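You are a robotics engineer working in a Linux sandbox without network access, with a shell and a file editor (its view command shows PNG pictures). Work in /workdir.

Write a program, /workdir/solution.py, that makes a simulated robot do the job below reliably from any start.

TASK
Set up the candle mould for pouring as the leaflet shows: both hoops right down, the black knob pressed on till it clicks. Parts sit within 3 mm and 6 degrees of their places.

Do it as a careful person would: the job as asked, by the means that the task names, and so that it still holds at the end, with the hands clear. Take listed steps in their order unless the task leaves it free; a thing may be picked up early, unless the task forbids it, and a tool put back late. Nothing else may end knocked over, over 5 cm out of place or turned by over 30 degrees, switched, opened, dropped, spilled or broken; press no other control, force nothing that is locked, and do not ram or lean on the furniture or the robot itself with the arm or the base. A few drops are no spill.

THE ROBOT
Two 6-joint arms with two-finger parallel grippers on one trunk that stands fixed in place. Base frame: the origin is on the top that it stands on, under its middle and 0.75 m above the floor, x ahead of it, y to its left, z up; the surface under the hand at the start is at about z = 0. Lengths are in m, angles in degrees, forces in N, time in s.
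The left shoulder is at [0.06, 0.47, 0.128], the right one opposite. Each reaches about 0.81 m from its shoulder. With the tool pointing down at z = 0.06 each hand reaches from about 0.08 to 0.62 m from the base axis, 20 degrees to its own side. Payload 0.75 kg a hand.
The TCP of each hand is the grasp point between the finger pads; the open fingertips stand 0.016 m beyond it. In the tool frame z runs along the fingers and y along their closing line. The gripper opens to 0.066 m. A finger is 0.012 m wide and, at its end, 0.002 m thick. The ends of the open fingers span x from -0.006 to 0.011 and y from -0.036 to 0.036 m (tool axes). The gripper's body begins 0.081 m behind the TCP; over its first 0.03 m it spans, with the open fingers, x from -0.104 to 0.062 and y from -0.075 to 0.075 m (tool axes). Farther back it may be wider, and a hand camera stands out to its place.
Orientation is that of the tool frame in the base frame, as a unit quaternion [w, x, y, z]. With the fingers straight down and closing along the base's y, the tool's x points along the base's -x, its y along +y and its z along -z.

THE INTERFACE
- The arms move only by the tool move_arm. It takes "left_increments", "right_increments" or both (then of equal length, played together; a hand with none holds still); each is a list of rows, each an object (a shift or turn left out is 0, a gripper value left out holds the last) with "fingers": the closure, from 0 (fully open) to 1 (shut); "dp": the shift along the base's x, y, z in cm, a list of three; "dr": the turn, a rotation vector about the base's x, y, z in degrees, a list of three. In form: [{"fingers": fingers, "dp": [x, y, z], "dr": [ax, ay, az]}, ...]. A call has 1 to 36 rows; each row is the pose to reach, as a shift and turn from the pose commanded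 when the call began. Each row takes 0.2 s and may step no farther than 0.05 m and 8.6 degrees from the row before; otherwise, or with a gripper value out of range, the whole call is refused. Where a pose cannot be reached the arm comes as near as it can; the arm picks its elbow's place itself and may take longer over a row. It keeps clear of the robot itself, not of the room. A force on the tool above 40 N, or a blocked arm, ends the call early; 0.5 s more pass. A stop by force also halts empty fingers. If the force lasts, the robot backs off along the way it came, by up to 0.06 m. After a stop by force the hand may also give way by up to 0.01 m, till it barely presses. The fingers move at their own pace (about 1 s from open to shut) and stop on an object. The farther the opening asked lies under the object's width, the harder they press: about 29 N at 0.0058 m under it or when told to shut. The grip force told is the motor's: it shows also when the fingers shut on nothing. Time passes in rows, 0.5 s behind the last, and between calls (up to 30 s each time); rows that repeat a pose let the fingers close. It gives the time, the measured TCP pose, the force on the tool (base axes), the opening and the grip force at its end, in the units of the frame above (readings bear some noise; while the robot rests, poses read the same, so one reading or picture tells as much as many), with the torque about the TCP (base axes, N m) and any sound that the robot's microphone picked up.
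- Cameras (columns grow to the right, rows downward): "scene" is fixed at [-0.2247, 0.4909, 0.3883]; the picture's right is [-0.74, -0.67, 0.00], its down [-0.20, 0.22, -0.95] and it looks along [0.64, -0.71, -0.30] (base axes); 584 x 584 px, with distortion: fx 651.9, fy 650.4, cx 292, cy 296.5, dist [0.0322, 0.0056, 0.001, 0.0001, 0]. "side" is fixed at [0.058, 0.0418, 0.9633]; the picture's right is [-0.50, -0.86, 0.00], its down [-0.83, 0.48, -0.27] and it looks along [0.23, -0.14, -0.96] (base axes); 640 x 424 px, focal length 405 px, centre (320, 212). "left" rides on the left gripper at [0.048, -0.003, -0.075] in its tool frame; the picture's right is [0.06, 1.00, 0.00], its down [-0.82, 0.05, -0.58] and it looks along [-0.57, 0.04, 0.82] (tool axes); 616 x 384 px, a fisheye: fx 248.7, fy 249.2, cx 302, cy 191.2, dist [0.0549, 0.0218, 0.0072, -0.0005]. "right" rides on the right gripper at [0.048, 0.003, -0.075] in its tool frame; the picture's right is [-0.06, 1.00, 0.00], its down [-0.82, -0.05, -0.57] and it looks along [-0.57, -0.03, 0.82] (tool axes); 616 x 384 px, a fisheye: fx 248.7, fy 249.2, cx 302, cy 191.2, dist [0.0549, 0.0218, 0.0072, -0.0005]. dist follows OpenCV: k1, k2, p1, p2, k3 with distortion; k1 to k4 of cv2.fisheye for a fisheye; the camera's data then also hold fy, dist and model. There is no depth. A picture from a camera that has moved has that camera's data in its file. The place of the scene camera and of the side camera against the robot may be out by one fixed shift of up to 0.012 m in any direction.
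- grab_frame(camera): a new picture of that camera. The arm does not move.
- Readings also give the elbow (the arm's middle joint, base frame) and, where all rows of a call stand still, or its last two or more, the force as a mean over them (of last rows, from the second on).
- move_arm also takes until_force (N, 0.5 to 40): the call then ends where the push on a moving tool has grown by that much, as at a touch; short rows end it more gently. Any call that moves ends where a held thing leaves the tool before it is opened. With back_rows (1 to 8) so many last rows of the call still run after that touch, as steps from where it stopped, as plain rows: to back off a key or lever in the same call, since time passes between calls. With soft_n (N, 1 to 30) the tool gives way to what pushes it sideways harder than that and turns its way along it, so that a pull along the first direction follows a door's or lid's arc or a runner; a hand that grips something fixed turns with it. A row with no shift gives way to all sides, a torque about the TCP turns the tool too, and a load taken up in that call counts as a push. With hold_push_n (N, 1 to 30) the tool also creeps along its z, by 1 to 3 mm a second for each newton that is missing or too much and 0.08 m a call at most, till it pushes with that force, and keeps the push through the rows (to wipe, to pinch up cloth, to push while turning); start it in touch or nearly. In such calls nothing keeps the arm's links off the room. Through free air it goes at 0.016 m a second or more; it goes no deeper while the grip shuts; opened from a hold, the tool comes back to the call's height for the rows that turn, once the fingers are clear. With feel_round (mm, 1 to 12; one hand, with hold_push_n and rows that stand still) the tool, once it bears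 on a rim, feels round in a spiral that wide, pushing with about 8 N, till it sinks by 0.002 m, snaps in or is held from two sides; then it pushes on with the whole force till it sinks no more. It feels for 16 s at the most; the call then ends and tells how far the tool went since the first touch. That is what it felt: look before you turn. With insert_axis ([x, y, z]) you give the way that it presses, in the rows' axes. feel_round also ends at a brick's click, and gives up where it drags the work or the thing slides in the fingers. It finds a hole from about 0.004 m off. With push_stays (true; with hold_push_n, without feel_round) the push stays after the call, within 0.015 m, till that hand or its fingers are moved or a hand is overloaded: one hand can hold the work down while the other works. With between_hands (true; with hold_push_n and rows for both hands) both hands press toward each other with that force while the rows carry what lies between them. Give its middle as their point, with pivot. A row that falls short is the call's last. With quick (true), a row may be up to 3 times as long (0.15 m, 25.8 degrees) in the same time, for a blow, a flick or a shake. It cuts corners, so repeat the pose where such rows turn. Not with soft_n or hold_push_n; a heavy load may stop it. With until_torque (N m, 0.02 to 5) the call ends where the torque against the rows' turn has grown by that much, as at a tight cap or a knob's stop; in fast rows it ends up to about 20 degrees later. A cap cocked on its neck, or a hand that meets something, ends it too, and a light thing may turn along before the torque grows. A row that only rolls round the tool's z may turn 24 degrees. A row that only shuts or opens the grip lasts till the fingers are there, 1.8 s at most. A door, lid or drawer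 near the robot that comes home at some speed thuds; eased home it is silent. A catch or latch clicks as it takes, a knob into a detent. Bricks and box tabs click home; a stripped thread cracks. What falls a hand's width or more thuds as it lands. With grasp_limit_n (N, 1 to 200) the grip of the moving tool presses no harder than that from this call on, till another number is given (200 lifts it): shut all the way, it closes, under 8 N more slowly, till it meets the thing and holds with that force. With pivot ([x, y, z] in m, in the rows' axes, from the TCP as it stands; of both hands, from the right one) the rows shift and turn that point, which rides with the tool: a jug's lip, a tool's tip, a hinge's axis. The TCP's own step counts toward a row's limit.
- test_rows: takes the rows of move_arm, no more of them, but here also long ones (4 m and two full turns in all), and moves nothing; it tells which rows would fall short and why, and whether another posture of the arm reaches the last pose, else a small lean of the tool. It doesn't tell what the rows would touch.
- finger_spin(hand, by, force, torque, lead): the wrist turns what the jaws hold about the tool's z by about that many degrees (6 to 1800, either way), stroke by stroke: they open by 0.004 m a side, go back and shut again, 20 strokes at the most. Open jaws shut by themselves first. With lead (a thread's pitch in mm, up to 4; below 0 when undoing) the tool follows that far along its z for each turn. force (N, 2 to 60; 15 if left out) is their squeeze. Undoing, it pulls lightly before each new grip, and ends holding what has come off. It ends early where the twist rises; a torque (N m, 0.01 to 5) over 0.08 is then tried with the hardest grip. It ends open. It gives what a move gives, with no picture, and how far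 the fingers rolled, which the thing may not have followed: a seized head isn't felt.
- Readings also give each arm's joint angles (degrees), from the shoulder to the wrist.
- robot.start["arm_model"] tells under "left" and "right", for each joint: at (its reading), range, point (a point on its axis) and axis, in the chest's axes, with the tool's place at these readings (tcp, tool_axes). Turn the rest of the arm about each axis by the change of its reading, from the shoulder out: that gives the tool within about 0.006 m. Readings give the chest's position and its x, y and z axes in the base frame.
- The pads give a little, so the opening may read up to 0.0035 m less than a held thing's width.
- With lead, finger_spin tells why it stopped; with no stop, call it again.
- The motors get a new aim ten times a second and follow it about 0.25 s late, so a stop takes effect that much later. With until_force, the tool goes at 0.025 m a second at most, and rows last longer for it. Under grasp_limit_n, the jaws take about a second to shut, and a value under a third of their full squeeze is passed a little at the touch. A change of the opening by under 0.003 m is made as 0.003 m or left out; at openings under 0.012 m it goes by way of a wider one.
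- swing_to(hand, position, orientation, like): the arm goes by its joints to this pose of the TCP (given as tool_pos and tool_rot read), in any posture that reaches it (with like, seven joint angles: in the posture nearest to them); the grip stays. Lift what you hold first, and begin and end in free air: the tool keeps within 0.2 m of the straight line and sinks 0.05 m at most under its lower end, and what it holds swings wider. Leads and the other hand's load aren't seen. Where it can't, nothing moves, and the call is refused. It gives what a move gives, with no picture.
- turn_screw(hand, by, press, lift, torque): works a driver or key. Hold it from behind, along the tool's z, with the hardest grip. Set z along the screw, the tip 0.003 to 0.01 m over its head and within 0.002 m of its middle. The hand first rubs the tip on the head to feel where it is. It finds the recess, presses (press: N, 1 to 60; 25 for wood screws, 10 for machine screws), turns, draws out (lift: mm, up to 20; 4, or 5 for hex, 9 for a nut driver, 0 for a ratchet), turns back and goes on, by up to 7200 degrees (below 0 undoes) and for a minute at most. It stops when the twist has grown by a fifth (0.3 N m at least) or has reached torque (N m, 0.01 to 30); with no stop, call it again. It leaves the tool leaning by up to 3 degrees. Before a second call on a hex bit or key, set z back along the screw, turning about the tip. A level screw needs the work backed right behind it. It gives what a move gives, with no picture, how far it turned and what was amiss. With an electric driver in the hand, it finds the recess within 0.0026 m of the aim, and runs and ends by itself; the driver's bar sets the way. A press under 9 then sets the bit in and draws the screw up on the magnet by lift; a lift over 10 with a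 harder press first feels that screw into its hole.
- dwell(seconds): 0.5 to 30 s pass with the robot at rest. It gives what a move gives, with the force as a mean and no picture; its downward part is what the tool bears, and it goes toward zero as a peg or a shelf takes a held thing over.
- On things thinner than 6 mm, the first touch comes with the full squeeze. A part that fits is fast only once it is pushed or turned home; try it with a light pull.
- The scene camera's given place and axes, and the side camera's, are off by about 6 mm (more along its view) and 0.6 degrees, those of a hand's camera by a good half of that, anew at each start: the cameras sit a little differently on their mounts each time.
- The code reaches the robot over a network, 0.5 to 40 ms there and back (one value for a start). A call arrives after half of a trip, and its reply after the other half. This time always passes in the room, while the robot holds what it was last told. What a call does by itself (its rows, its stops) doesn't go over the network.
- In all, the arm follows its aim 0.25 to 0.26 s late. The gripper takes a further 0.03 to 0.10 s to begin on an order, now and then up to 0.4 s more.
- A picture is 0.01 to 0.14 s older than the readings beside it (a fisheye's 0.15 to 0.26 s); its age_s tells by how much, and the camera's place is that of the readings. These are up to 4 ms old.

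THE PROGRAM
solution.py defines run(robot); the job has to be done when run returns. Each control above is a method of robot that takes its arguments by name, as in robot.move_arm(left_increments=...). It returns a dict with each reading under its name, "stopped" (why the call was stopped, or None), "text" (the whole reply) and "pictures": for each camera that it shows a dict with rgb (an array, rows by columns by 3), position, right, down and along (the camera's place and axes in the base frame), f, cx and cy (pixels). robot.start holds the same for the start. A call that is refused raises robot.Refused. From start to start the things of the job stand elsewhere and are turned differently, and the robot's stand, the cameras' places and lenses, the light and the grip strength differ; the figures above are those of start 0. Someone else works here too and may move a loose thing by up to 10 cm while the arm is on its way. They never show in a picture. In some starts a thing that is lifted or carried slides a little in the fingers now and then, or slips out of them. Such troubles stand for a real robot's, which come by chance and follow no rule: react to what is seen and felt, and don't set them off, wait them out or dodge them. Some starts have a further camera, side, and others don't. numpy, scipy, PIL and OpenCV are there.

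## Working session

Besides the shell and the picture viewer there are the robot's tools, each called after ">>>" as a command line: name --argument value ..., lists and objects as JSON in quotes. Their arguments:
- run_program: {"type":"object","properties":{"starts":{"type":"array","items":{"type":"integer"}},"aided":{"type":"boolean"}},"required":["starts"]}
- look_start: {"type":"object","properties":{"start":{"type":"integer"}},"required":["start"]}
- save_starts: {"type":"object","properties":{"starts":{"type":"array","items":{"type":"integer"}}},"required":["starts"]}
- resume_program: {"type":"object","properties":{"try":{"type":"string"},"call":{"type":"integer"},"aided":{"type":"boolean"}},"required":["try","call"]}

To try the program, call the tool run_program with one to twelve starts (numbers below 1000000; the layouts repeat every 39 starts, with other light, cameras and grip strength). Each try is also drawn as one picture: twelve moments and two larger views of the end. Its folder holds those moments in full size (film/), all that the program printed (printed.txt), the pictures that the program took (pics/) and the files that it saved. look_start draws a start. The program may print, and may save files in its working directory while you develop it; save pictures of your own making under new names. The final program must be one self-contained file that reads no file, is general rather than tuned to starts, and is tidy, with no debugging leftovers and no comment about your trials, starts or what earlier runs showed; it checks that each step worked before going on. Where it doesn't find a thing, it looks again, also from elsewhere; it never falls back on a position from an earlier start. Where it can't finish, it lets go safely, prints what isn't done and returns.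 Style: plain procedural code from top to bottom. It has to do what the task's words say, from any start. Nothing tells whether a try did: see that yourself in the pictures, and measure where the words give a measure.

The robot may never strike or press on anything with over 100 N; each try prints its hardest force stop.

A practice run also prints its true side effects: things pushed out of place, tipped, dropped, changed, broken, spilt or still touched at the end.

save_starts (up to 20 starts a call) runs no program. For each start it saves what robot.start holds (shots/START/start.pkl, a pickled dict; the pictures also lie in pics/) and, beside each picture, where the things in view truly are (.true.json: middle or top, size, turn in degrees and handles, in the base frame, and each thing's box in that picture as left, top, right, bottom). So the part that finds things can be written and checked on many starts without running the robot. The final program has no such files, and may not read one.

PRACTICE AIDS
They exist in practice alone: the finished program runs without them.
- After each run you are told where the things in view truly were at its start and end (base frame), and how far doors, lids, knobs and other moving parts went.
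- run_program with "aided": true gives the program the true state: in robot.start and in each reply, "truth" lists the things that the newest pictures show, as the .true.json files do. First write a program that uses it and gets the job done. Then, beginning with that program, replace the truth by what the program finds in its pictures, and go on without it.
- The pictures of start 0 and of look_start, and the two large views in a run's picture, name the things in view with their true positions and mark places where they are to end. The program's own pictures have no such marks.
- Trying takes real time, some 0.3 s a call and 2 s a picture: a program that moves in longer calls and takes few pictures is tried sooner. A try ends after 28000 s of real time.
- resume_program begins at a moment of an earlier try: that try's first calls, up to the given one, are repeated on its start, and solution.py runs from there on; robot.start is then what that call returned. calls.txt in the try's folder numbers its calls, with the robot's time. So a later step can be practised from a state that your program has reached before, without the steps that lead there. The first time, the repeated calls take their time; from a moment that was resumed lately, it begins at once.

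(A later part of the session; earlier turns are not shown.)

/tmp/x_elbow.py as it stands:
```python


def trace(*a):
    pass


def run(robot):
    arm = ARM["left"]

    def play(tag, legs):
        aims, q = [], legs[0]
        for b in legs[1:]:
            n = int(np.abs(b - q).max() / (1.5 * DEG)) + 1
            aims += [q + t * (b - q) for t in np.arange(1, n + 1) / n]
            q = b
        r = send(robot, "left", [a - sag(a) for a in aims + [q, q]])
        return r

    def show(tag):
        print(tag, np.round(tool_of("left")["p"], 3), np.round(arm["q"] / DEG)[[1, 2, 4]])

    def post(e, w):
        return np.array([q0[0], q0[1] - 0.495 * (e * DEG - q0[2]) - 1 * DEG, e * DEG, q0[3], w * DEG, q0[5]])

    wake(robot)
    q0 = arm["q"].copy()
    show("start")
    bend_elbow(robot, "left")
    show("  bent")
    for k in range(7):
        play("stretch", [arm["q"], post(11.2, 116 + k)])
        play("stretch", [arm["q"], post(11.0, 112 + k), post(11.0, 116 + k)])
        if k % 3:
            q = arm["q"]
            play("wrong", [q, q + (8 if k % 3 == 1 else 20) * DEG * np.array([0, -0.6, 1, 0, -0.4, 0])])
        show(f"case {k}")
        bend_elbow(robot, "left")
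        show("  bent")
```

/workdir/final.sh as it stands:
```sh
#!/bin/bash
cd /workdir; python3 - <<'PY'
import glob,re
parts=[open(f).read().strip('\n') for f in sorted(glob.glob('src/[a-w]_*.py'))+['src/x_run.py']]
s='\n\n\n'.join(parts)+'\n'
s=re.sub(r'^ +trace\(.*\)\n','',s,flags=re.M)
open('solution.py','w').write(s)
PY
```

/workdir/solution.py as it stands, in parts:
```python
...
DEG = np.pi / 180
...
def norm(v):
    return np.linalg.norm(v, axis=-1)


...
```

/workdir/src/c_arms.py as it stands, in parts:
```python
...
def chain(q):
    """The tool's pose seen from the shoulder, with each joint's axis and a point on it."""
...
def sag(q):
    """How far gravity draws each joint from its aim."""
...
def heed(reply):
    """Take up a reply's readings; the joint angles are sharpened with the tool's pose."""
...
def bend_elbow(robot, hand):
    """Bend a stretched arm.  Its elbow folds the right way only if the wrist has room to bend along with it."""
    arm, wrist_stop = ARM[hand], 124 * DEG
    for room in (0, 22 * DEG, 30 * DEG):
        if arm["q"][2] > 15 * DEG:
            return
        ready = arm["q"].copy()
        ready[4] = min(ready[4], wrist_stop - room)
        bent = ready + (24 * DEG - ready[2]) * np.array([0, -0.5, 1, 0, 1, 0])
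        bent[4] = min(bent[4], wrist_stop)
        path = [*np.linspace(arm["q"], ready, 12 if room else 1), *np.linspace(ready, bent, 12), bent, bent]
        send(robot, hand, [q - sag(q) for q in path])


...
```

>>> run_program --starts '[429]' --aided true

```text
start 429: the program ran to its end; ended at 53 s after 19 calls; force stops 0; side effects: none; picture: runs/051_start429/film.png
truly, at the start (base frame, m): wick pin middle [0.486, -0.127, 0.087], turned 5.0 degrees; mould half middle [0.293, 0.003, 0.059], turned -43.0 degrees; mould half middle [0.254, 0.129, 0.059], turned -46.0 degrees; large hoop middle [0.222, -0.214, 0.017], turned 58.0 degrees; small hoop middle [0.319, -0.229, 0.017], turned 72.0 degrees; pouring collar middle [0.499, -0.246, 0.023], turned 115.0 degrees; centring bar middle [0.448, -0.342, 0.016], turned -111.0 degrees; wick knob middle [0.396, 0.182, 0.02], turned 13.0 degrees; mould base middle [0.365, -0.115, 0.022], turned -90.0 degrees; mould kit board middle [0.385, -0.115, 0.011], turned -90.0 degrees; mould leaflet middle [0.669, -0.105, 0.133], turned -91.0 degrees
truly, at the end (base frame, m): wick pin middle [0.486, -0.127, 0.087], turned 5.0 degrees; mould half middle [0.293, 0.003, 0.059], turned -43.0 degrees; mould half middle [0.254, 0.129, 0.059], turned -46.0 degrees; large hoop middle [0.222, -0.214, 0.017], turned 58.0 degrees; small hoop middle [0.319, -0.229, 0.017], turned 72.0 degrees; pouring collar middle [0.499, -0.246, 0.023], turned 115.0 degrees; centring bar middle [0.448, -0.342, 0.016], turned -111.0 degrees; wick knob middle [0.396, 0.182, 0.02], turned 13.0 degrees; mould base middle [0.365, -0.115, 0.022], turned -90.0 degrees; mould kit board middle [0.385, -0.115, 0.011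], turned -90.0 degrees; mould leaflet middle [0.669, -0.105, 0.133], turned -91.0 degrees
start [ 0.287 -0.006  0.219] [ 50.  11. 120.]
  bent [0.272 0.027 0.217] [ 45.  23. 124.]
case 0 [ 0.293 -0.018  0.223] [ 48.  15. 114.]
  bent [ 0.293 -0.018  0.223] [ 48.  15. 114.]
case 1 [ 0.289 -0.011  0.229] [ 44.  21. 112.]
  bent [ 0.289 -0.011  0.229] [ 44.  21. 112.]
case 2 [0.281 0.007 0.23 ] [ 35.  37. 106.]
  bent [0.281 0.007 0.23 ] [ 35.  37. 106.]
case 3 [ 0.288 -0.009  0.223] [ 47.  16. 116.]
  bent [ 0.288 -0.009  0.223] [ 47.  16. 116.]
case 4 [0.284 0.    0.224] [ 42.  25. 113.]
  bent [0.284 0.    0.224] [ 42.  25. 113.]
case 5 [0.275 0.02  0.231] [ 34.  39. 108.]
  bent [0.275 0.02  0.231] [ 34.  39. 108.]
case 6 [0.283 0.002 0.225] [ 46.  19. 118.]
  bent [0.283 0.002 0.225] [ 46.  19. 118.]
```

```bash
cd /workdir; sed -i 's/if arm\["q"\]\[2\] > 15 \* DEG:/if arm["q"][2] > 16 * DEG:/' src/c_arms.py; python3 - <<'PY'
s=open('/tmp/x_elbow.py').read()
a=s.index('    show("start")')
s=s[:a]+'''    show("start")
    play("wrong", [q0, q0 + 20 * DEG * np.array([0, -0.6, 1, 0, -0.4, 0])])
    show("wrong")
    bend_elbow(robot, "left")
    show("  bent")
    for k in range(8):
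        for _ in range(2):
            q = post(11.2, 117 + k % 4)
            q[1] -= 2 * DEG
            far = dict(chain(q))
            play("stretch", [arm["q"], q])
            arm["aim"] = dict(arm["aim"])
            out = 0.004 * (far["points"][3] / norm(far["points"][3]))
            r = heed(robot.move_arm(left_increments=[dict(dp=(100 * out).tolist())] * 3))
            arm["aim"] = chain(arm["q"] - sag(arm["q"]))
        show(f"case {k} stretched")
        if k > 3:
            q = arm["q"]
            play("wrong", [q, q + (4 * k - 10) * DEG * np.array([0, -0.6, 1, 0, -0.4, 0])])
            show(f"  wrong")
        bend_elbow(robot, "left")
        show("  bent")
'''
open('/tmp/x_elbow.py','w').write(s)
PY
cat src/[a-w]_*.py /tmp/x_elbow.py > solution.py; python3 -c "import solution"
```

```text
(no output)
```

>>> run_program --starts '[429]' --aided true

```text
start 429: the program ran to its end; ended at 74 s after 41 calls; force stops 0; side effects: none; picture: runs/052_start429/film.png
truly, at the start (base frame, m): wick pin middle [0.486, -0.127, 0.087], turned 5.0 degrees; mould half middle [0.293, 0.003, 0.059], turned -43.0 degrees; mould half middle [0.254, 0.129, 0.059], turned -46.0 degrees; large hoop middle [0.222, -0.214, 0.017], turned 58.0 degrees; small hoop middle [0.319, -0.229, 0.017], turned 72.0 degrees; pouring collar middle [0.499, -0.246, 0.023], turned 115.0 degrees; centring bar middle [0.448, -0.342, 0.016], turned -111.0 degrees; wick knob middle [0.396, 0.182, 0.02], turned 13.0 degrees; mould base middle [0.365, -0.115, 0.022], turned -90.0 degrees; mould kit board middle [0.385, -0.115, 0.011], turned -90.0 degrees; mould leaflet middle [0.669, -0.105, 0.133], turned -91.0 degrees
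truly, at the end (base frame, m): wick pin middle [0.486, -0.127, 0.087], turned 5.0 degrees; mould half middle [0.293, 0.003, 0.059], turned -43.0 degrees; mould half middle [0.254, 0.129, 0.059], turned -46.0 degrees; large hoop middle [0.222, -0.214, 0.017], turned 58.0 degrees; small hoop middle [0.319, -0.229, 0.017], turned 72.0 degrees; pouring collar middle [0.499, -0.246, 0.023], turned 115.0 degrees; centring bar middle [0.448, -0.342, 0.016], turned -111.0 degrees; wick knob middle [0.396, 0.182, 0.02], turned 13.0 degrees; mould base middle [0.365, -0.115, 0.022], turned -90.0 degrees; mould kit board middle [0.385, -0.115, 0.011], turned -90.0 degrees; mould leaflet middle [0.669, -0.105, 0.133], turned -91.0 degrees
start [ 0.287 -0.006  0.219] [ 50.  11. 120.]
wrong [0.282 0.006 0.235] [ 53.   2. 127.]
  bent [0.27  0.031 0.235] [ 42.  24. 124.]
case 0 stretched [ 0.291 -0.014  0.235] [ 46.  17. 113.]
  bent [ 0.291 -0.014  0.235] [ 46.  17. 113.]
case 1 stretched [ 0.288 -0.007  0.246] [ 45.  15. 116.]
  bent [0.269 0.032 0.238] [ 42.  24. 123.]
case 2 stretched [ 0.286 -0.004  0.246] [ 46.  14. 117.]
  bent [0.269 0.032 0.238] [ 42.  24. 124.]
case 3 stretched [ 0.286 -0.004  0.237] [ 49.  10. 120.]
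  bent [0.269 0.032 0.239] [ 42.  23. 124.]
case 4 stretched [ 0.29  -0.011  0.248] [ 46.  13. 116.]
  wrong [ 0.29  -0.01   0.241] [ 44.  18. 113.]
  bent [ 0.29  -0.01   0.241] [ 44.  18. 113.]
case 5 stretched [ 0.288 -0.006  0.246] [ 46.  13. 117.]
  wrong [ 0.285 -0.002  0.245] [ 42.  22. 113.]
  bent [ 0.285 -0.002  0.245] [ 42.  22. 113.]
case 6 stretched [ 0.286 -0.005  0.246] [ 45.  15. 117.]
  wrong [0.282 0.005 0.246] [ 39.  28. 111.]
  bent [0.282 0.005 0.246] [ 39.  28. 111.]
case 7 stretched [ 0.286 -0.001  0.245] [ 47.  12. 119.]
  wrong [0.28  0.011 0.248] [ 37.  30. 112.]
  bent [0.28  0.011 0.248] [ 37.  30. 112.]
```

```bash
cd /workdir; ./final.sh; python3 dev/unused.py; awk 'length>120' solution.py; grep -n "trace(" solution.py; wc -l solution.py; sed -n 1,300p solution.py
```

```text
unused globals {'run'}
lattice UNDEFINED {'axes'}
obstacles UNDEFINED {'without'}
714:    doubt = np.sqrt(np.trace(cov[:3, :3])) / DEG
1971 solution.py
"""Assemble the candle mould: pin, two halves, both hoops, collar, bar and knob.

All places are in the board's frame: the origin is on the table under the middle of the
mould base, x points away from the robot, y to its left and z up.  Shapes are given in mm,
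everything else in metres and radians.
"""
import cv2
import numpy as np
from scipy.linalg import block_diag
from scipy.spatial import ConvexHull, cKDTree
from scipy.spatial.transform import Rotation

MM = 0.001
DEG = np.pi / 180
UP = np.array([0.0, 0.0, 1.0])


# ---------------------------------------------------------------- geometry

def rx(a):
    return np.array([[1, 0, 0], [0, np.cos(a), -np.sin(a)], [0, np.sin(a), np.cos(a)]])


def ry(a):
    return np.array([[np.cos(a), 0, np.sin(a)], [0, 1, 0], [-np.sin(a), 0, np.cos(a)]])


def rz(a):
    return np.array([[np.cos(a), -np.sin(a), 0], [np.sin(a), np.cos(a), 0], [0, 0, 1]])


def turn(vector):
    return Rotation.from_rotvec(vector).as_matrix()


def rotvec(R):
    return Rotation.from_matrix(R).as_rotvec()


def norm(v):
    return np.linalg.norm(v, axis=-1)


def wrap(angle):
    return (angle + np.pi) % (2 * np.pi) - np.pi


def hull(points, tone, lines=()):
    """A convex solid; lines are those of its edges that show in a picture."""
    points = np.array(points, float) * MM
    mid = points.mean(0)
    return dict(planes=np.unique(ConvexHull(points).equations.round(9), axis=0), tone=tone,
                lines=list(np.array(lines, float) * MM), mid=mid, size=norm(points - mid).max())


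def box(x0, x1, y0, y1, z0, z1, tone, lines=None):
    corners = [(x, y, z) for x in (x0, x1) for y in (y0, y1) for z in (z0, z1)]
    if lines is None:
        lines = [(corners[i], corners[i | b]) for i in range(8) for b in (1, 2, 4) if not i & b]
    return hull(corners, tone, lines)


def lathe(profile, tone, at=(0, 0), half=False):
    """A solid of revolution from (radius, height) pairs; a half one lies on the side of +x."""
    P = np.array(profile, float) * MM
    low, high = P[:, 1].min(), P[:, 1].max()
    at = np.r_[at, 0] * MM
    lines = [np.array([(0, s * a[0], a[1]), (0, s * b[0], b[1])])
             for s in (-1, 1) for a, b in zip(P, np.roll(P, -1, 0)) if half]
    return dict(profile=P, lines=lines, tone=tone, at=at, half=half,
                mid=at + UP * (low + high) / 2, size=np.hypot(P[:, 0].max(), (high - low) / 2))


def body(solids, p=(0, 0, 0), R=np.eye(3)):
    return dict(solids=solids, p=np.array(p, float), R=np.array(R, float))


def world(b, X):
    return np.asarray(X) @ b["R"].T + b["p"]


def local(b, X):
    return (np.asarray(X) - b["p"]) @ b["R"]


def carried(frame, b):
    """The body b, given in the frame's axes, in the board's."""
    return dict(b, p=world(frame, b["p"]), R=frame["R"] @ b["R"])


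def relative(frame, b):
    """The body b, given in the board's axes, in the frame's."""
    return dict(b, p=local(frame, b["p"]), R=frame["R"].T @ b["R"])


def turned(b, R, pivot, shift=0):
    return dict(b, R=R @ b["R"], p=pivot + R @ (b["p"] - pivot) + shift)


def lathe_hits(s, o, d):
    o = o - s["at"]
    P, Q = s["profile"], np.roll(s["profile"], -1, 0)
    dx, dy, dz = d[:, 0:1], d[:, 1:2], d[:, 2:3] + 1e-12
    flat = P[:, 1] == Q[:, 1]
    t = (P[flat, 1] - o[2]) / dz
    r = np.hypot(o[0] + t * dx, o[1] + t * dy)
    hits = [np.where((r - P[flat, 0]) * (r - Q[flat, 0]) <= 0, t, np.inf)]
    walls = ~flat & (P[:, 0] + Q[:, 0] > 0)
    A, B = P[walls], Q[walls]
    slope = (B[:, 0] - A[:, 0]) / (B[:, 1] - A[:, 1])
    r0 = A[:, 0] + slope * (o[2] - A[:, 1])
    a = dx * dx + dy * dy - (slope * dz) ** 2 + 1e-15
    b = o[0] * dx + o[1] * dy - r0 * slope * dz
    disc = b * b - a * (o[0] ** 2 + o[1] ** 2 - r0 * r0)
    for sign in (-1, 1):
        t = (-b + sign * np.sqrt(np.maximum(disc, 0))) / a
        z = o[2] + t * dz
        hits.append(np.where((disc >= 0) & ((z - A[:, 1]) * (z - B[:, 1]) <= 0), t, np.inf))
    t = np.hstack(hits)
    t[t <= 0] = np.inf
    if s["half"]:
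        t[o[0] + np.minimum(t, 99) * dx < 0] = np.inf
        cut = -o[0] / (dx + 1e-12)
        r, z = np.abs(o[1] + cut * dy), o[2] + cut * dz
        crossed = ((A[:, 1] > z) != (B[:, 1] > z)) & (r < A[:, 0] + slope * (z - A[:, 1]))
        inside = crossed.sum(1, keepdims=True) % 2 == 1
        t = np.hstack([t, np.where(inside & (cut > 0), cut, np.inf)])
    return t.min(1)


def hull_hits(s, o, d):
    n, c = s["planes"][:, :3], s["planes"][:, 3]
    facing = d @ n.T
    t = -(n @ o + c) / np.where(facing == 0, 1e-12, facing)
    enter = np.where(facing < 0, t, 0).max(1)
    leave = np.where(facing >= 0, t, np.inf).min(1)
    return np.where(enter <= leave, enter, np.inf)


def cast(bodies, eye, rays):
    """How far each ray from the eye goes, and the tone of what it meets."""
    depth = np.full(len(rays), np.inf)
    tone = np.full(len(rays), "", dtype="U8")
    for b in bodies:
        o, d = local(b, eye), rays @ b["R"]
        for s in b["solids"]:
            v = s["mid"] - o
            along = d @ v
            near = np.flatnonzero((v @ v - along ** 2 <= (1.01 * s["size"]) ** 2) & (along > -s["size"]))
            if len(near):
                t = (hull_hits if "planes" in s else lathe_hits)(s, o, d[near])
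                first = t < depth[near]
                depth[near[first]], tone[near[first]] = t[first], s["tone"]
    return depth, tone


def outline(b, eye, step):
    """Points and tangents along a body's edges and silhouettes, a viewing angle of step apart."""
    o = local(b, eye)
    points, tangents = [], []
    for s in b["solids"]:
        lines = list(s["lines"])
        gap = step * max(norm(s["mid"] - o), 0.05)
        if "profile" in s:
            e = o - s["at"]
            for (r, z), (r1, z1) in zip(s["profile"], np.roll(s["profile"], -1, 0)):
                if r > 0:
                    n = max(8, int(2 * np.pi * r / gap))
                    a = (np.arange(n) + 0.5) * 2 * np.pi / n
                    a = a[np.cos(a) > 0] if s["half"] else a
                    points.append(np.c_[r * np.cos(a), r * np.sin(a), 0 * a + z] + s["at"])
                    tangents.append(np.c_[-np.sin(a), np.cos(a), 0 * a])
                if z1 > z and r + r1 > 0:
                    c = (r + (r1 - r) / (z1 - z) * (e[2] - z)) / (norm(e[:2]) + 1e-9)
                    for side in (-1, 1) if abs(c) < 1 else ():
                        a = np.arctan2(e[1], e[0]) + side * np.arccos(c)
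                        u = np.array([np.cos(a), np.sin(a)])
                        if u[0] > 0 or not s["half"]:
                            lines.append(np.array([np.r_[r * u, z], np.r_[r1 * u, z1]]) + s["at"])
        for A, B in lines:
            length = norm(B - A)
            n = int(length / gap + 0.5)
            if n:
                points.append(A + np.outer((np.arange(n) + 0.5) / n, B - A))
                tangents.append(np.tile((B - A) / length, (n, 1)))
    return np.vstack(points), np.vstack(tangents)


def surface_points(b):
    """Points over a body's outside, some millimetres apart."""
    points = []
    for s in b["solids"]:
        if "profile" in s:
            for A, B in zip(s["profile"], np.roll(s["profile"], -1, 0)):
                for r, z in np.linspace(A, B, int(norm(B - A) / (7 * MM)) + 1, endpoint=False):
                    a = np.linspace(-1, 1, int(r / (1.2 * MM)) + 3) * (np.pi / 2 if s["half"] else np.pi)
                    points.append(np.c_[r * np.cos(a), r * np.sin(a), 0 * a + z] + s["at"])
        elif s["tone"] != "green":
            points += [np.linspace(A, B, int(norm(B - A) / (7 * MM)) + 2) for A, B in s["lines"]]
    return world(b, np.vstack(points))


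# ---------------------------------------------------------------- the kit's shapes

MAT, BASE_TOP = 9 * MM, 25 * MM
MAT_X, MAT_Y = (-148.5, 189), (-379, 379)
STANDS = [(70, 130, 24, 24, 21), (50, -225, 9, 12, 16)]
PEGS = [(-40, 138, 8.8, 18.8), (-40, 223, 8.8, 18.8), (70, 230, 2.3, 15), (50, -225, 2.8, 22)]


def loop(corners, z):
    return [((*a, z), (*b, z)) for a, b in zip(corners, corners[1:] + corners[:1])]


def board_solids():
    rim = [(MAT_X[i], MAT_Y[j]) for i, j in ((0, 0), (1, 0), (1, 1), (0, 1))]
    solids = [box(*MAT_X, *MAT_Y, 8.5, 8.8, "green", loop(rim, 9.4))]
    for sx, sy in ((1, 1), (1, -1), (-1, 1), (-1, -1)):
        bracket = [(sx * x, sy * y) for x, y in ((61, 61), (33, 61), (33, 53), (53, 53), (53, 33), (61, 33))]
        lines = loop(bracket, 9.4) + loop(bracket, 15) + [((*c, 9.4), (*c, 15)) for c in bracket]
        solids.append(box(sx * 33, sx * 61, sy * 53, sy * 61, 9.4, 15, "wood", lines))
        solids.append(box(sx * 53, sx * 61, sy * 33, sy * 61, 9.4, 15, "wood", []))
    solids += [box(x - w, x + w, y - d, y + d, 9.4, top, "wood") for x, y, w, d, top in STANDS]
    solids += [lathe([(0, 9.4), (r, 9.4), (r, top), (0, top)], "wood", (x, y)) for x, y, r, top in PEGS]
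    return solids


BOARD = board_solids()
BASE = [box(-52, 52, -52, 52, 9.4, 25, "black"),
        lathe([(23.8, 25), (31, 25), (31, 35), (25, 35), (23.8, 33)], "black"),
        lathe([(0, 25), (4.1, 25), (0, 25.01)], "hole")]
SHAPES = {
    "pin": [lathe([(0, 0), (3.55, 0), (3.55, 10), (17.3, 10), (17.3, 14), (15.5, 16), (3, 16),
                   (3, 154.5), (1.5, 156), (0, 156)], "steel")],
    "half": [lathe([(18, 0), (23, 0), (23, 60), (21, 62), (21, 100), (18, 100)], "steel", half=True)],
    "red": [lathe([(24.8, 0), (28.4, 0), (28.4, 16), (24.8, 16), (23.4, 14.2), (23.4, 1.8)], "red")],
    "blue": [lathe([(22.9, 0), (26.5, 0), (26.5, 16), (22.9, 16), (21.5, 14.2), (21.5, 1.8)], "blue")],
    "collar": [lathe([(23, 0), (26, 0), (26, 12), (29, 28), (25.3, 28), (18, 12.5), (18, 12),
                      (21.5, 12), (21.5, 1.5)], "white")],
    "bar": [lathe([(4.5, 0), (8, 0), (8, 14), (4.5, 14), (3.4, 12.5), (3.4, 1.5)], "brass"),
            box(7.4, 33, -6, 6, 0, 6, "brass"), box(-33, -7.4, -6, 6, 0, 6, "brass")],
    "knob": [lathe([(0, 0), (9.9, 0), (9.9, 18), (7, 21), (0, 21)], "black")],
}

# One finger in the tool's axes, with y counted outward from its tip.
FINGER_EDGES = np.array([[(11.0, -0.2, 15.15), (-0.9, -0.2, 15.4)], [(-0.9, -0.2, 15.4), (-26.9, 7.0, -56.9)],
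                         [(20.45, 26.7, -42.4), (10.0, 2.8, 11.05)], [(23.25, 8.65, -42.2), (24.5, 17.5, -42.9)],
                         [(13.55, 6.7, -46.8), (18.7, 7.35, -52.3)], [(14.6, 7.7, -55.9), (-2.4, 7.2, -56.1)],
                         [(1.1, 2.2, -5.8), (-18.3, 7.5, -59.4)]])
FINGER_HULLS = [np.array([(11.3, -0.4, 15.6), (-1, -0.4, 15.6), (11.3, 2, 15.6), (-1, 2, 15.6), (20, 4.5, -42),
                          (21, 27, -42.4), (-27.2, 6.7, -57), (-27.2, 27, -57)]),
                np.array([(x, y, z) for x, z in ((20, -38), (25.5, -43), (27.5, -52), (22, -66), (22, -90),
                                                 (-27, -90), (-27, -58), (0, -40)) for y in (6, 30)])]
FINGERS = {side: [hull(points * [1, side, 1], "finger") for points in FINGER_HULLS] for side in (-1, 1)}


def finger_bodies(tool, opening):
    return [body(FINGERS[side], world(tool, [0, side * opening / 2, 0]), tool["R"]) for side in (-1, 1)]


# ---------------------------------------------------------------- pictures

def project(cam, X):
    Y = local(cam, X)
    r = np.hypot(Y[..., 0], Y[..., 1]) + 1e-12
    t = np.arctan2(r, Y[..., 2])
    t2, k = np.minimum(t, 1.5) ** 2, cam["dist"]
    scale = t * (1 + t2 * (k[0] + t2 * (k[1] + t2 * (k[2] + t2 * k[3])))) / r
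    return Y[..., :2] * scale[..., None] * cam["focal"] + cam["centre"]


def rays_of(cam, uv):
    xy = (uv - cam["centre"]) / cam["focal"]
    d, k = norm(xy) + 1e-12, cam["dist"]
    t = d
    for _ in range(12):
        t2 = t * t
        t = 0.5 * t + 0.5 * d / (1 + t2 * (k[0] + t2 * (k[1] + t2 * (k[2] + t2 * k[3]))))
    return np.concatenate([xy * (np.sin(t) / d)[..., None], np.cos(t)[..., None]], -1) @ cam["R"].T


def in_view(cam, uv):
    return ((uv > 4) & (uv < cam["size"] - 5)).all(-1) & (norm(uv - cam["centre"]) < 295)


def sample(image, uv):
    flat = uv.reshape(-1, 2).astype(np.float32)
    grid = np.vstack([flat, np.zeros((1024 - len(flat) % 1024, 2), np.float32)]).reshape(-1, 1024, 2)
    out = cv2.remap(image, grid, None, cv2.INTER_LINEAR, borderMode=cv2.BORDER_REPLICATE)
    return out.reshape((-1,) + image.shape[2:])[:len(flat)].reshape(uv.shape[:-1] + image.shape[2:])


def blur(image, sigma):
    return cv2.GaussianBlur(image.astype(np.float32), (0, 0), sigma)


def greenness(img):
    """1 on the mat and 0 elsewhere."""
    r, g, b = img.transpose(2, 0, 1)
    excess = np.minimum(g - r, 1.5 * (g - b)) / (g + 15)
```

```bash
cd /workdir; cat src/e_plan.py
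```

```text
# ---------------------------------------------------------------- planning

# For each part, heights of its foot in mm: where it is clear of the mould, where it meets the rim that it has
# to pass, the stages that it is lowered by and where it rests; and the yaws that it may have, if it shows one.
SEATS = {"pin": dict(clear=42, rim=25, stages=[12.5], rest=15),
         "first half": dict(clear=47, rim=35, stages=[30, 22.5], rest=25, yaws=[-90]),
         "second half": dict(clear=47, rim=35, stages=[30, 22.5], rest=25, yaws=[90]),
         "large hoop": dict(clear=188, rim=125, stages=[119, 105, 91, 81, 70], rest=35),
         "small hoop": dict(clear=188, rim=125, stages=[119, 107, 95, 83], rest=86.5),
         "collar": dict(clear=188, rim=125, stages=[119, 110], rest=113),
         "bar": dict(clear=186, rim=171, stages=[165, 153, 138], rest=141, yaws=[90, -90]),
         "knob": dict(clear=186, rim=171, stages=[165, 156], rest=157.5)}
UNGUIDED = ("bar", "knob")
DETOUR = dict.fromkeys(SHAPES, 3.0) | dict(pin=12.0)

# The hand as boxes (x from, x to, y from, y to, z from, z to); a finger's y counts from its tip.
FINGER_BOXES = np.array([(-4, 12, 0, 4, 8, 16), (-9, 14, 0, 10, -5, 8), (-15, 17, 1, 17, -22, -5),
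                         (-22, 21, 2, 26, -40, -22), (-28, 28, 5, 30, -81, -40)]) * MM
PALM_BOXES = np.array([(-104, 62, -75, 75, -150, -81), (34, 66, -20, 20, -100, -66),
                       (-50, 50, -50, 50, -240, -150)]) * MM
PAD = np.array([4.5, 0, 9]) * MM

# Each kind's radius and height (mm); the width and height at which a round one is pinched; and the greatest slant
# of a grip (degrees) with which it can still be seated.
SIZE = dict(pin=(17.3, 156), half=(23, 100), red=(28.4, 16), blue=(26.5, 16), collar=(29, 28), bar=(33.5, 14),
            knob=(10, 21))
PINCH = dict(red=(56.8, 14), blue=(53, 11), collar=(56, 17), knob=(19.8, 12))
MOST_TILT = dict(pin=85, half=10, red=10, blue=20, collar=40, bar=10, knob=20)
ALL_ROUND = np.arange(0, 360, 15)


def robot_points():
    """Points on the trunk, and on the room that each arm keeps free round its own foot."""
    def column(place, heights, radii):
        angle, z = lattice(ALL_ROUND * DEG, np.arange(0, heights[-1], 0.015)).T
        radius = np.interp(z, heights, radii)
        return np.c_[place[0] + radius * np.cos(angle), place[1] + radius * np.sin(angle), z]

    points = [column((0, 0), [0.11, 0.12, 0.45], [0.06, 0.03, 0.03])]
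    points += [column(SHOULDER[hand], [0.075, 0.13, 0.2], [0.11, 0.06, 0.06]) for hand in HANDS]
    return np.vstack(points) + ARM["right"]["errors"][6:9] - SHOULDER["right"]


def obstacles(*without):
    """Points on all that stands on the board, on the slope behind it that is kept for the leaflet, and on the robot."""
    y, z = lattice(span(0.25, 0.015), np.arange(0, 0.27, 0.015)).T
    slope = np.c_[0.203 + 0.63 * z, y, z]
    bodies = [SCENE["board"], SCENE["base"]] + [part for name, part in PARTS.items() if name not in without]
    return np.vstack([slope, robot_points()] + [surface_points(b) for b in bodies])


def hand_boxes(opening):
    return np.vstack([FINGER_BOXES + np.array([0, 0, 1, 1, 0, 0]) * opening / 2, PALM_BOXES])


def clearance(tool, opening, cloud, held=None):
    """The least gap between the hand, with what it holds, and the points."""
    X = local(tool, cloud)
    X = X[(np.abs(X[:, :2]) < 0.14).all(1) & (X[:, 2] < 0.05)]
    X[:, 1] = np.abs(X[:, 1])
    boxes = hand_boxes(opening)
    gap = norm(np.maximum(0, np.maximum(boxes[:, ::2] - X[:, None], X[:, None] - boxes[:, 1::2]))).min(initial=0.035)
    if held:
        radius, height = np.array(SIZE[held["kind"]]) * MM
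        X = local(carried(tool, held), cloud)
        if held["kind"] == "pin":
            radius = np.where(X[:, 2] > 0.03, 3 * MM, radius)
        beside, beyond = norm(X[:, :2]) - radius, np.maximum(-X[:, 2], X[:, 2] - height)
        gap = min(gap, np.hypot(np.maximum(beside, 0), np.maximum(beyond, 0)).min())
    return gap


def palm_height(tool):
    corners = np.array([(b[i], s * b[3], b[k]) for b in PALM_BOXES for i in (0, 1) for s in (-1, 1) for k in (4, 5)])
    return world(tool, corners)[:, 2].min()


def lowest_point(part):
    r, z = part["solids"][0]["profile"].T
    upness = part["R"][2, 2]
    return part["p"][2] + (z * upness - r * np.sqrt(max(0, 1 - upness ** 2))).min()


def fingertips(tool, opening):
    return world(tool, lattice([-1 * MM, 11.3 * MM], [-opening / 2, opening / 2], [15.6 * MM]))


def headroom(tool, held=None):
    """How high the hand, with what it holds, is over the mat."""
    tips = fingertips(tool, FULL_OPENING)[:, 2].min()
    return min(palm_height(tool), tips, lowest_point(carried(tool, held)) if held else np.inf) - MAT


def raised(pose, dz):
    return dict(pose, p=pose["p"] + dz * UP)


def backed(tool, distance):
    return dict(tool, p=world(tool, [0, 0, -distance]))


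def tool_for(part, held):
    """The tool's pose that gives a held part the pose of part."""
    R = part["R"] @ held["R"].T
    return dict(p=part["p"] - R @ held["p"], R=R)


def grip(kind, yaw, tilt, pinch, width, slack, cost):
    """A part's pose in the tool's axes with its point pinch between the pads, which come in width + slack apart."""
    R, pinch = upright(yaw * DEG, tilt * DEG).T, np.array(pinch) * MM
    return dict(p=PAD - R @ pinch, R=R, kind=kind, solids=SHAPES[kind], pinch=pinch, width=width * MM,
                opening=min(FULL_OPENING, (width + slack) * MM), cost=cost + max(2 * tilt, -3.5 * tilt) * DEG)


def grips(part):
    """The grips on a part, cheapest first, in groups that differ only by a turn that the part doesn't show."""
    kind, groups = part["kind"], []
    for slack, cost in ((14, 0), (8, 1.5)):
        if kind == "bar":
            groups += [[grip(kind, yaw, 0, (x, 0, z), width, slack, cost + abs(x) / 8)] for yaw in (0, 180)
                       for x, z, width in ((0, 10, 16), (-4, 10, 16), (4, 10, 16), (-22, 9, 12), (22, 9, 12))]
            groups += [[grip(kind, yaw, 0, (0, 0, 16), 16, slack, cost + 2)] for yaw in ALL_ROUND]
        elif kind == "half" and stands(part):
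            groups += [[grip(kind, yaw, 0, (8, 0, 90), 42, slack, cost)] for yaw in (0, 180)]
            groups += [[grip(kind, angle + side, tilt, rz(angle * DEG) @ (19.5, 0, 90), 3, slack, cost + 2)]
                       for angle in (0, -25, 25, -50, 50) for side in (-90, 90) for tilt in (0, 20)]
        elif kind == "half":
            slants = [(tilt * way, z) for tilt in range(55, 126, 10) for way in (1, -1) for z in (35, 50, 74)]
            groups += [[grip(kind, yaw, tilt, (x, 0, z), 46 - 3 * (z > 60), slack, cost + x / 10 + abs(50 - z) / 20)]
                       for yaw in (0, 180) for x in (2, 10.5) for tilt, z in slants]
        elif kind == "pin":
            for tilt in range(0, 81, 10):
                heights = [(156 - 64 / np.cos(tilt * DEG), 0)] if tilt < 55 else [(50, 0), (35, 0.5), (64, 1), (80, 4)]
                groups += [[grip(kind, yaw, tilt, (0, 0, z), 6, 2 * slack, cost + more) for yaw in ALL_ROUND]
                           for z, more in heights]
        else:
            width, z = PINCH[kind]
            groups += [[grip(kind, yaw, tilt, (0, 0, z + 2 * np.sin(2 * abs(tilt) * DEG)), width, slack, cost)
                        for yaw in ALL_ROUND] for tilt in range(-30, 81, 10)]
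    return sorted(groups, key=lambda group: group[0]["cost"])


def tilt_of(held):
    return np.arccos(np.clip(-held["R"][2, 2], -1, 1))


def shows_yaw(held):
    """Whether a held half has its open side toward the camera.  Only then is it seen to turn in the fingers."""
    return held["R"][0, 0] < 0


def strain(hand, poses):
    """How awkward the poses are for the arm; more so where it has balked before, and infinite out of its reach."""
    worst = 0
    for pose in poses:
        q = joints_to(hand, pose)
        if q is None or palm_height(pose) < MAT + 0.008:
            return np.inf
        balks = sum(np.abs(q - goal).max() < 8 * DEG for goal in ARM[hand]["balked"])
        q = q / DEG
        elbow = np.interp(q[2], [18, 28, 45, 150, 172], [4, 1.15, 0, 0, 1.5])
        worst = max(worst, 2 * balks + elbow + (q[3] / 45) ** 2
                    + max(0, 30 - q[4], q[4] - 110) / 15 + (q[5] / 200) ** 2 + max(0, abs(q[5]) - 150) / 8)
    return worst


def pose_cost(hand, poses, opening, cloud):
    """How awkward and how crowded the poses are for a hand; the first is the lowest."""
    tips = fingertips(poses[0], opening)
    cost = strain(hand, poses) if (tips[:, 2] > ground(tips[:, :2])).all() else np.inf
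    gap = min(clearance(pose, opening, cloud) for pose in poses) if cost < np.inf else 0
    return cost + 3 * max(0, 1 - gap / 0.018) ** 2 + (4 * MM / gap) ** 2 if gap > 1.5 * MM else np.inf


def lifted(hand, pose, z):
    """The pose at another height, drawn toward the shoulder as far as the arm's reach asks; None if that fails."""
    back = ARM[hand]["errors"][6:8] - pose["p"][:2]
    for share in np.arange(0, 0.45, 0.03):
        moved = dict(p=np.r_[pose["p"][:2] + share * back, z], R=pose["R"])
        q = joints_to(hand, moved)
        if q is not None and q[2] > 25 * DEG:
            return moved
    return None


def ways_between(hand, start, goal):
    """Lists of waypoints that go up, across (round about, perhaps) and down; short and low ones first."""
    way = goal["p"] - start["p"] + 1e-9
    side = np.cross(UP, way) / norm(way[:2])
    lowest = 0 if ARM[hand]["holds"] or norm(way[:2]) < 0.04 else 0.15
    ups, downs = ([pose for pose in [end] + [lifted(hand, end, z) for z in np.arange(end["p"][2] + 0.025, 0.335, 0.025)]
                   if pose and pose["p"][2] > lowest] for end in (start, goal))
    halfway = tool_at(ARM[hand]["errors"], (ARM[hand]["q"] + joints_to(hand, goal)) / 2)["R"]
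    bends = [[lifted(hand, dict(p=start["p"] + way / 2 + bend * side, R=halfway), z)]
             for bend in (0, -0.06, 0.06, -0.12, 0.12, -0.2, 0.2) for z in np.arange(0.05, 0.335, 0.04) if z > lowest]
    ways = [[start, up] + bend + [down, goal] for up in ups for down in downs for bend in [[]] + bends if all(bend)]

    def effort(poses):
        p = np.array([pose["p"] for pose in poses])
        return norm(np.diff(p, axis=0)) @ (0.4 + p[1:, 2] + p[:-1, 2]) + 0.01 * len(p)
    return sorted(ways, key=effort)


def route(hand, goal, opening):
    """Waypoints on a clear way to a tool pose.  Near its ends the way may be as tight as they are."""
    arm, cloud, start = ARM[hand], obstacles(), tool_of(hand)
    if joints_to(hand, goal) is None:
        raise RuntimeError(f"the {hand} hand can't reach {goal['p'].round(3)}")

    def gap(tool):
        return min(clearance(tool, opening, cloud, arm["holds"]), headroom(tool, arm["holds"]))

    def leeway(a, b):
        q = [arm["q"] if pose is start else joints_to(hand, pose) for pose in (a, b)]
        tools = [tool_at(arm["errors"], q) for q in joint_path(hand, *q, 0.015)]
        gaps = [(gap(tool), min(tight + 0.2 * norm(tool["p"] - p) for p, tight in ends)) for tool in tools]
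        return min((gap for gap, enough in gaps if gap < enough), default=np.inf)

    ends = [(pose["p"], gap(pose) - 0.3 * abs(gap(pose)) - 0.001) for pose in (start, goal)]
    ways, leeways = ways_between(hand, start, goal), {}
    for margin in (0.02, 0.01, 0.005, 0.002):
        for poses in ways:
            legs = [(a, b) for a, b in zip(poses, poses[1:]) if a is not b]
            for a, b in sorted(legs, key=lambda leg: (id(leg[0]), id(leg[1])) not in leeways):
                if (id(a), id(b)) not in leeways:
                    leeways[id(a), id(b)] = leeway(a, b)
                if leeways[id(a), id(b)] < margin:
                    break
            else:
                return [b for _, b in legs]
    raise RuntimeError(f"the {hand} hand finds no clear way")


def viewpoint(hand, point, back, height, swing=0.0):
    """A tool pose from which the camera looks at a point from the side of its own arm."""
    away = point[:2] - ARM[hand]["errors"][6:8]
    yaw = np.arctan2(away[1], away[0]) + swing
    for more, tilt in lattice(np.arange(0, 0.4, 0.03), np.array([0, 10, 20]) * DEG):
        pose = dict(p=np.r_[point[:2], height] - rz(yaw)[:, 0] * (back + more), R=upright(yaw, tilt))
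        if strain(hand, [pose]) < 1 and clearance(pose, FULL_OPENING, obstacles()) > 0.015:
            return pose
    raise RuntimeError(f"the {hand} hand finds no place to look from")


def hover(part, held):
    """The tool's pose drawn back from its grip on a part, with the fingertips well clear of that."""
    ends = world(held, np.outer([0, SIZE[part["kind"]][1] * MM], UP))
    return backed(tool_for(part, held), max(0.045, 0.04 - ends[:, 2].min()))


def handling_cost(hand, part, held, cloud):
    """How awkward it is for a hand to take the part up, or put it down, with this grip."""
    tool = tool_for(part, held)
    return pose_cost(hand, [tool, raised(tool, 0.02), backed(tool, 0.022), hover(part, held)], held["opening"], cloud)


def cheapest(options):
    return min(options, key=lambda option: option[0])


def seat_plan(hand, name, held, cloud):
    """The best yaw at which a hand can bring the part it holds to its seat, as (cost, yaw).

    The base is at the end of the left arm's reach, so that arm seats only the pin, which doesn't stand safely.
    The second half turns the first into line with itself, so its yaw has to be sure.
    """
    seat, options = SEATS[name], [(np.inf, 0)]
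    cloud = cloud[norm(cloud[:, :2]) > 0.035]
    fit_grip = norm(held["pinch"][:2]) < 15 * MM and tilt_of(held) < (MOST_TILT[held["kind"]] + 8) * DEG
    if fit_grip and (hand == "right" or name == "pin") and (name != "second half" or shows_yaw(held)):
        for yaw in np.array(seat.get("yaws", ALL_ROUND)) * DEG:
            low, high = (tool_for(dict(p=z * MM * UP, R=rz(yaw)), held) for z in (seat["stages"][-1], seat["clear"]))
            cost = pose_cost(hand, [low, high, backed(low, 0.05)], held["opening"], cloud)
            options.append((cost + 2 * (hand == "left"), yaw))
    return cheapest(options)


def landing(place, held):
    """A part's pose as it is let go on a place.  A squat one in a slanting grip leans, to keep the hand off the mat."""
    lean = 0 if held["kind"] in ("pin", "half") else np.clip(tilt_of(held) - 30 * DEG, 0, 28 * DEG)
    axis = np.cross(UP, tool_for(place, held)["R"][:, 2])
    part = dict(place, R=turn(lean * axis / (norm(axis) + 1e-9)) @ place["R"])
    return raised(part, MAT - surface_points(part)[:, 2].min())


def detours(held):
    """How often a part must be put down if this grip can't seat it: twice for a half that it can't even stand up."""
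    return 2 if held["kind"] == "half" and palm_height(tool_for(dict(p=0 * UP, R=np.eye(3)), held)) < 0.012 else 1


def take_plan(name, part, cloud, hands, most_detours):
    """The best hand and grip for a part, as (cost, hand, grip); one that can't seat it costs detours."""
    best = (np.inf, None, None)
    for group in grips(part):
        detour = DETOUR[part["kind"]] * detours(group[0]) ** 2 if detours(group[0]) <= most_detours else np.inf
        for hand in hands:
            if group[0]["cost"] < best[0]:
                cost, held = cheapest((handling_cost(hand, part, held, cloud), held) for held in group)
                if cost + held["cost"] < best[0]:
                    cost += held["cost"] + min(seat_plan(hand, name, held, cloud)[0], detour)
                    best = cheapest([best, (cost, hand, held)])
    return best


def can_take(name, cloud):
    return take_plan(name, PARTS[name], cloud, HANDS, 2)[0] < np.inf


def first_to_take(name):
    """The part itself, or a loose neighbour that has to be moved before a hand can get at it."""
    if not can_take(name, obstacles(name)):
        for other in neighbours(name):
            if can_take(name, obstacles(name, other)) and can_take(other, obstacles(other)):
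                return other
    return name


def lying_as_held(held):
    """A long part at rest on its side, rolled so that the hand that holds it is above."""
    down = held["R"][2]
    if held["kind"] == "half":
        return resting("half", 90 if down[0] > 0 else -90)
    model = resting("pin", LEANS["pin"][0])
    return dict(model, R=model["R"] @ rz(-np.arctan2(down[1], down[0])))


def best_place(hand, held, model, due):
    """Where to rest a held part as the model does: good to take it up again, and away from the part that is due."""
    name, kind, cloud, best = held["name"], held["kind"], obstacles(), (np.inf, None)
    points, tree = surface_points(model), cKDTree(cloud[:, :2])
    spots = lattice(np.arange(-0.12, 0.16, 0.02), span(0.34, 0.02))
    spots = spots[(tree.query(spots)[0] > SIZE[kind][0] * MM + 0.018) & (np.abs(spots).max(1) > 0.08)]
    if due in PARTS:
        spots = spots[norm(spots - middle(PARTS[due])[:2]) > 0.14]
    reach = np.max([norm(spots - ARM[h]["errors"][6:8]) for h in (hand, "right")], 0)
    slant, more = np.sin(tilt_of(held)) * stands(model), int(kind == "half" and not stands(model))
    for tried, spot in enumerate(spots[np.argsort(np.abs(reach - 0.4 - 0.1 * slant))]):
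        options = []
        for yaw in ALL_ROUND * DEG:
            frame = dict(p=np.r_[spot, MAT], R=rz(yaw))
            place, under = carried(frame, model), world(frame, points)[:, :2]
            if on_mat(under, 0).all() and tree.query(under)[0].min() > 0.015:
                options.append((handling_cost(hand, landing(place, held), held, cloud), place))
        for cost, place in sorted(options, key=lambda option: option[0])[:1 if kind in RINGS and stands(model) else 8]:
            if cost < best[0]:
                best = cheapest([best, (cost + take_plan(name, place, cloud, ["right"], more)[0], place)])
        if best[0] < (1 if stands(model) else 5) + 3 * more + 0.04 * tried:
            break
    return best[1]


def rest_plan(hand, held, due):
    """Where a hand should put its part: upright if it can, but a pin that is held from the side is laid down."""
    sideways = held["kind"] in ("pin", "half") and np.sin(tilt_of(held)) > 0.8
    models = [] if sideways and (held["kind"] == "pin" or detours(held) > 1) else [resting(held["kind"], 0)]
    for model in models + ([lying_as_held(held)] if sideways else []):
        place = best_place(hand, held, model, due)
        if place:
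            return place
    raise LookupError("there is no place to put it")
```

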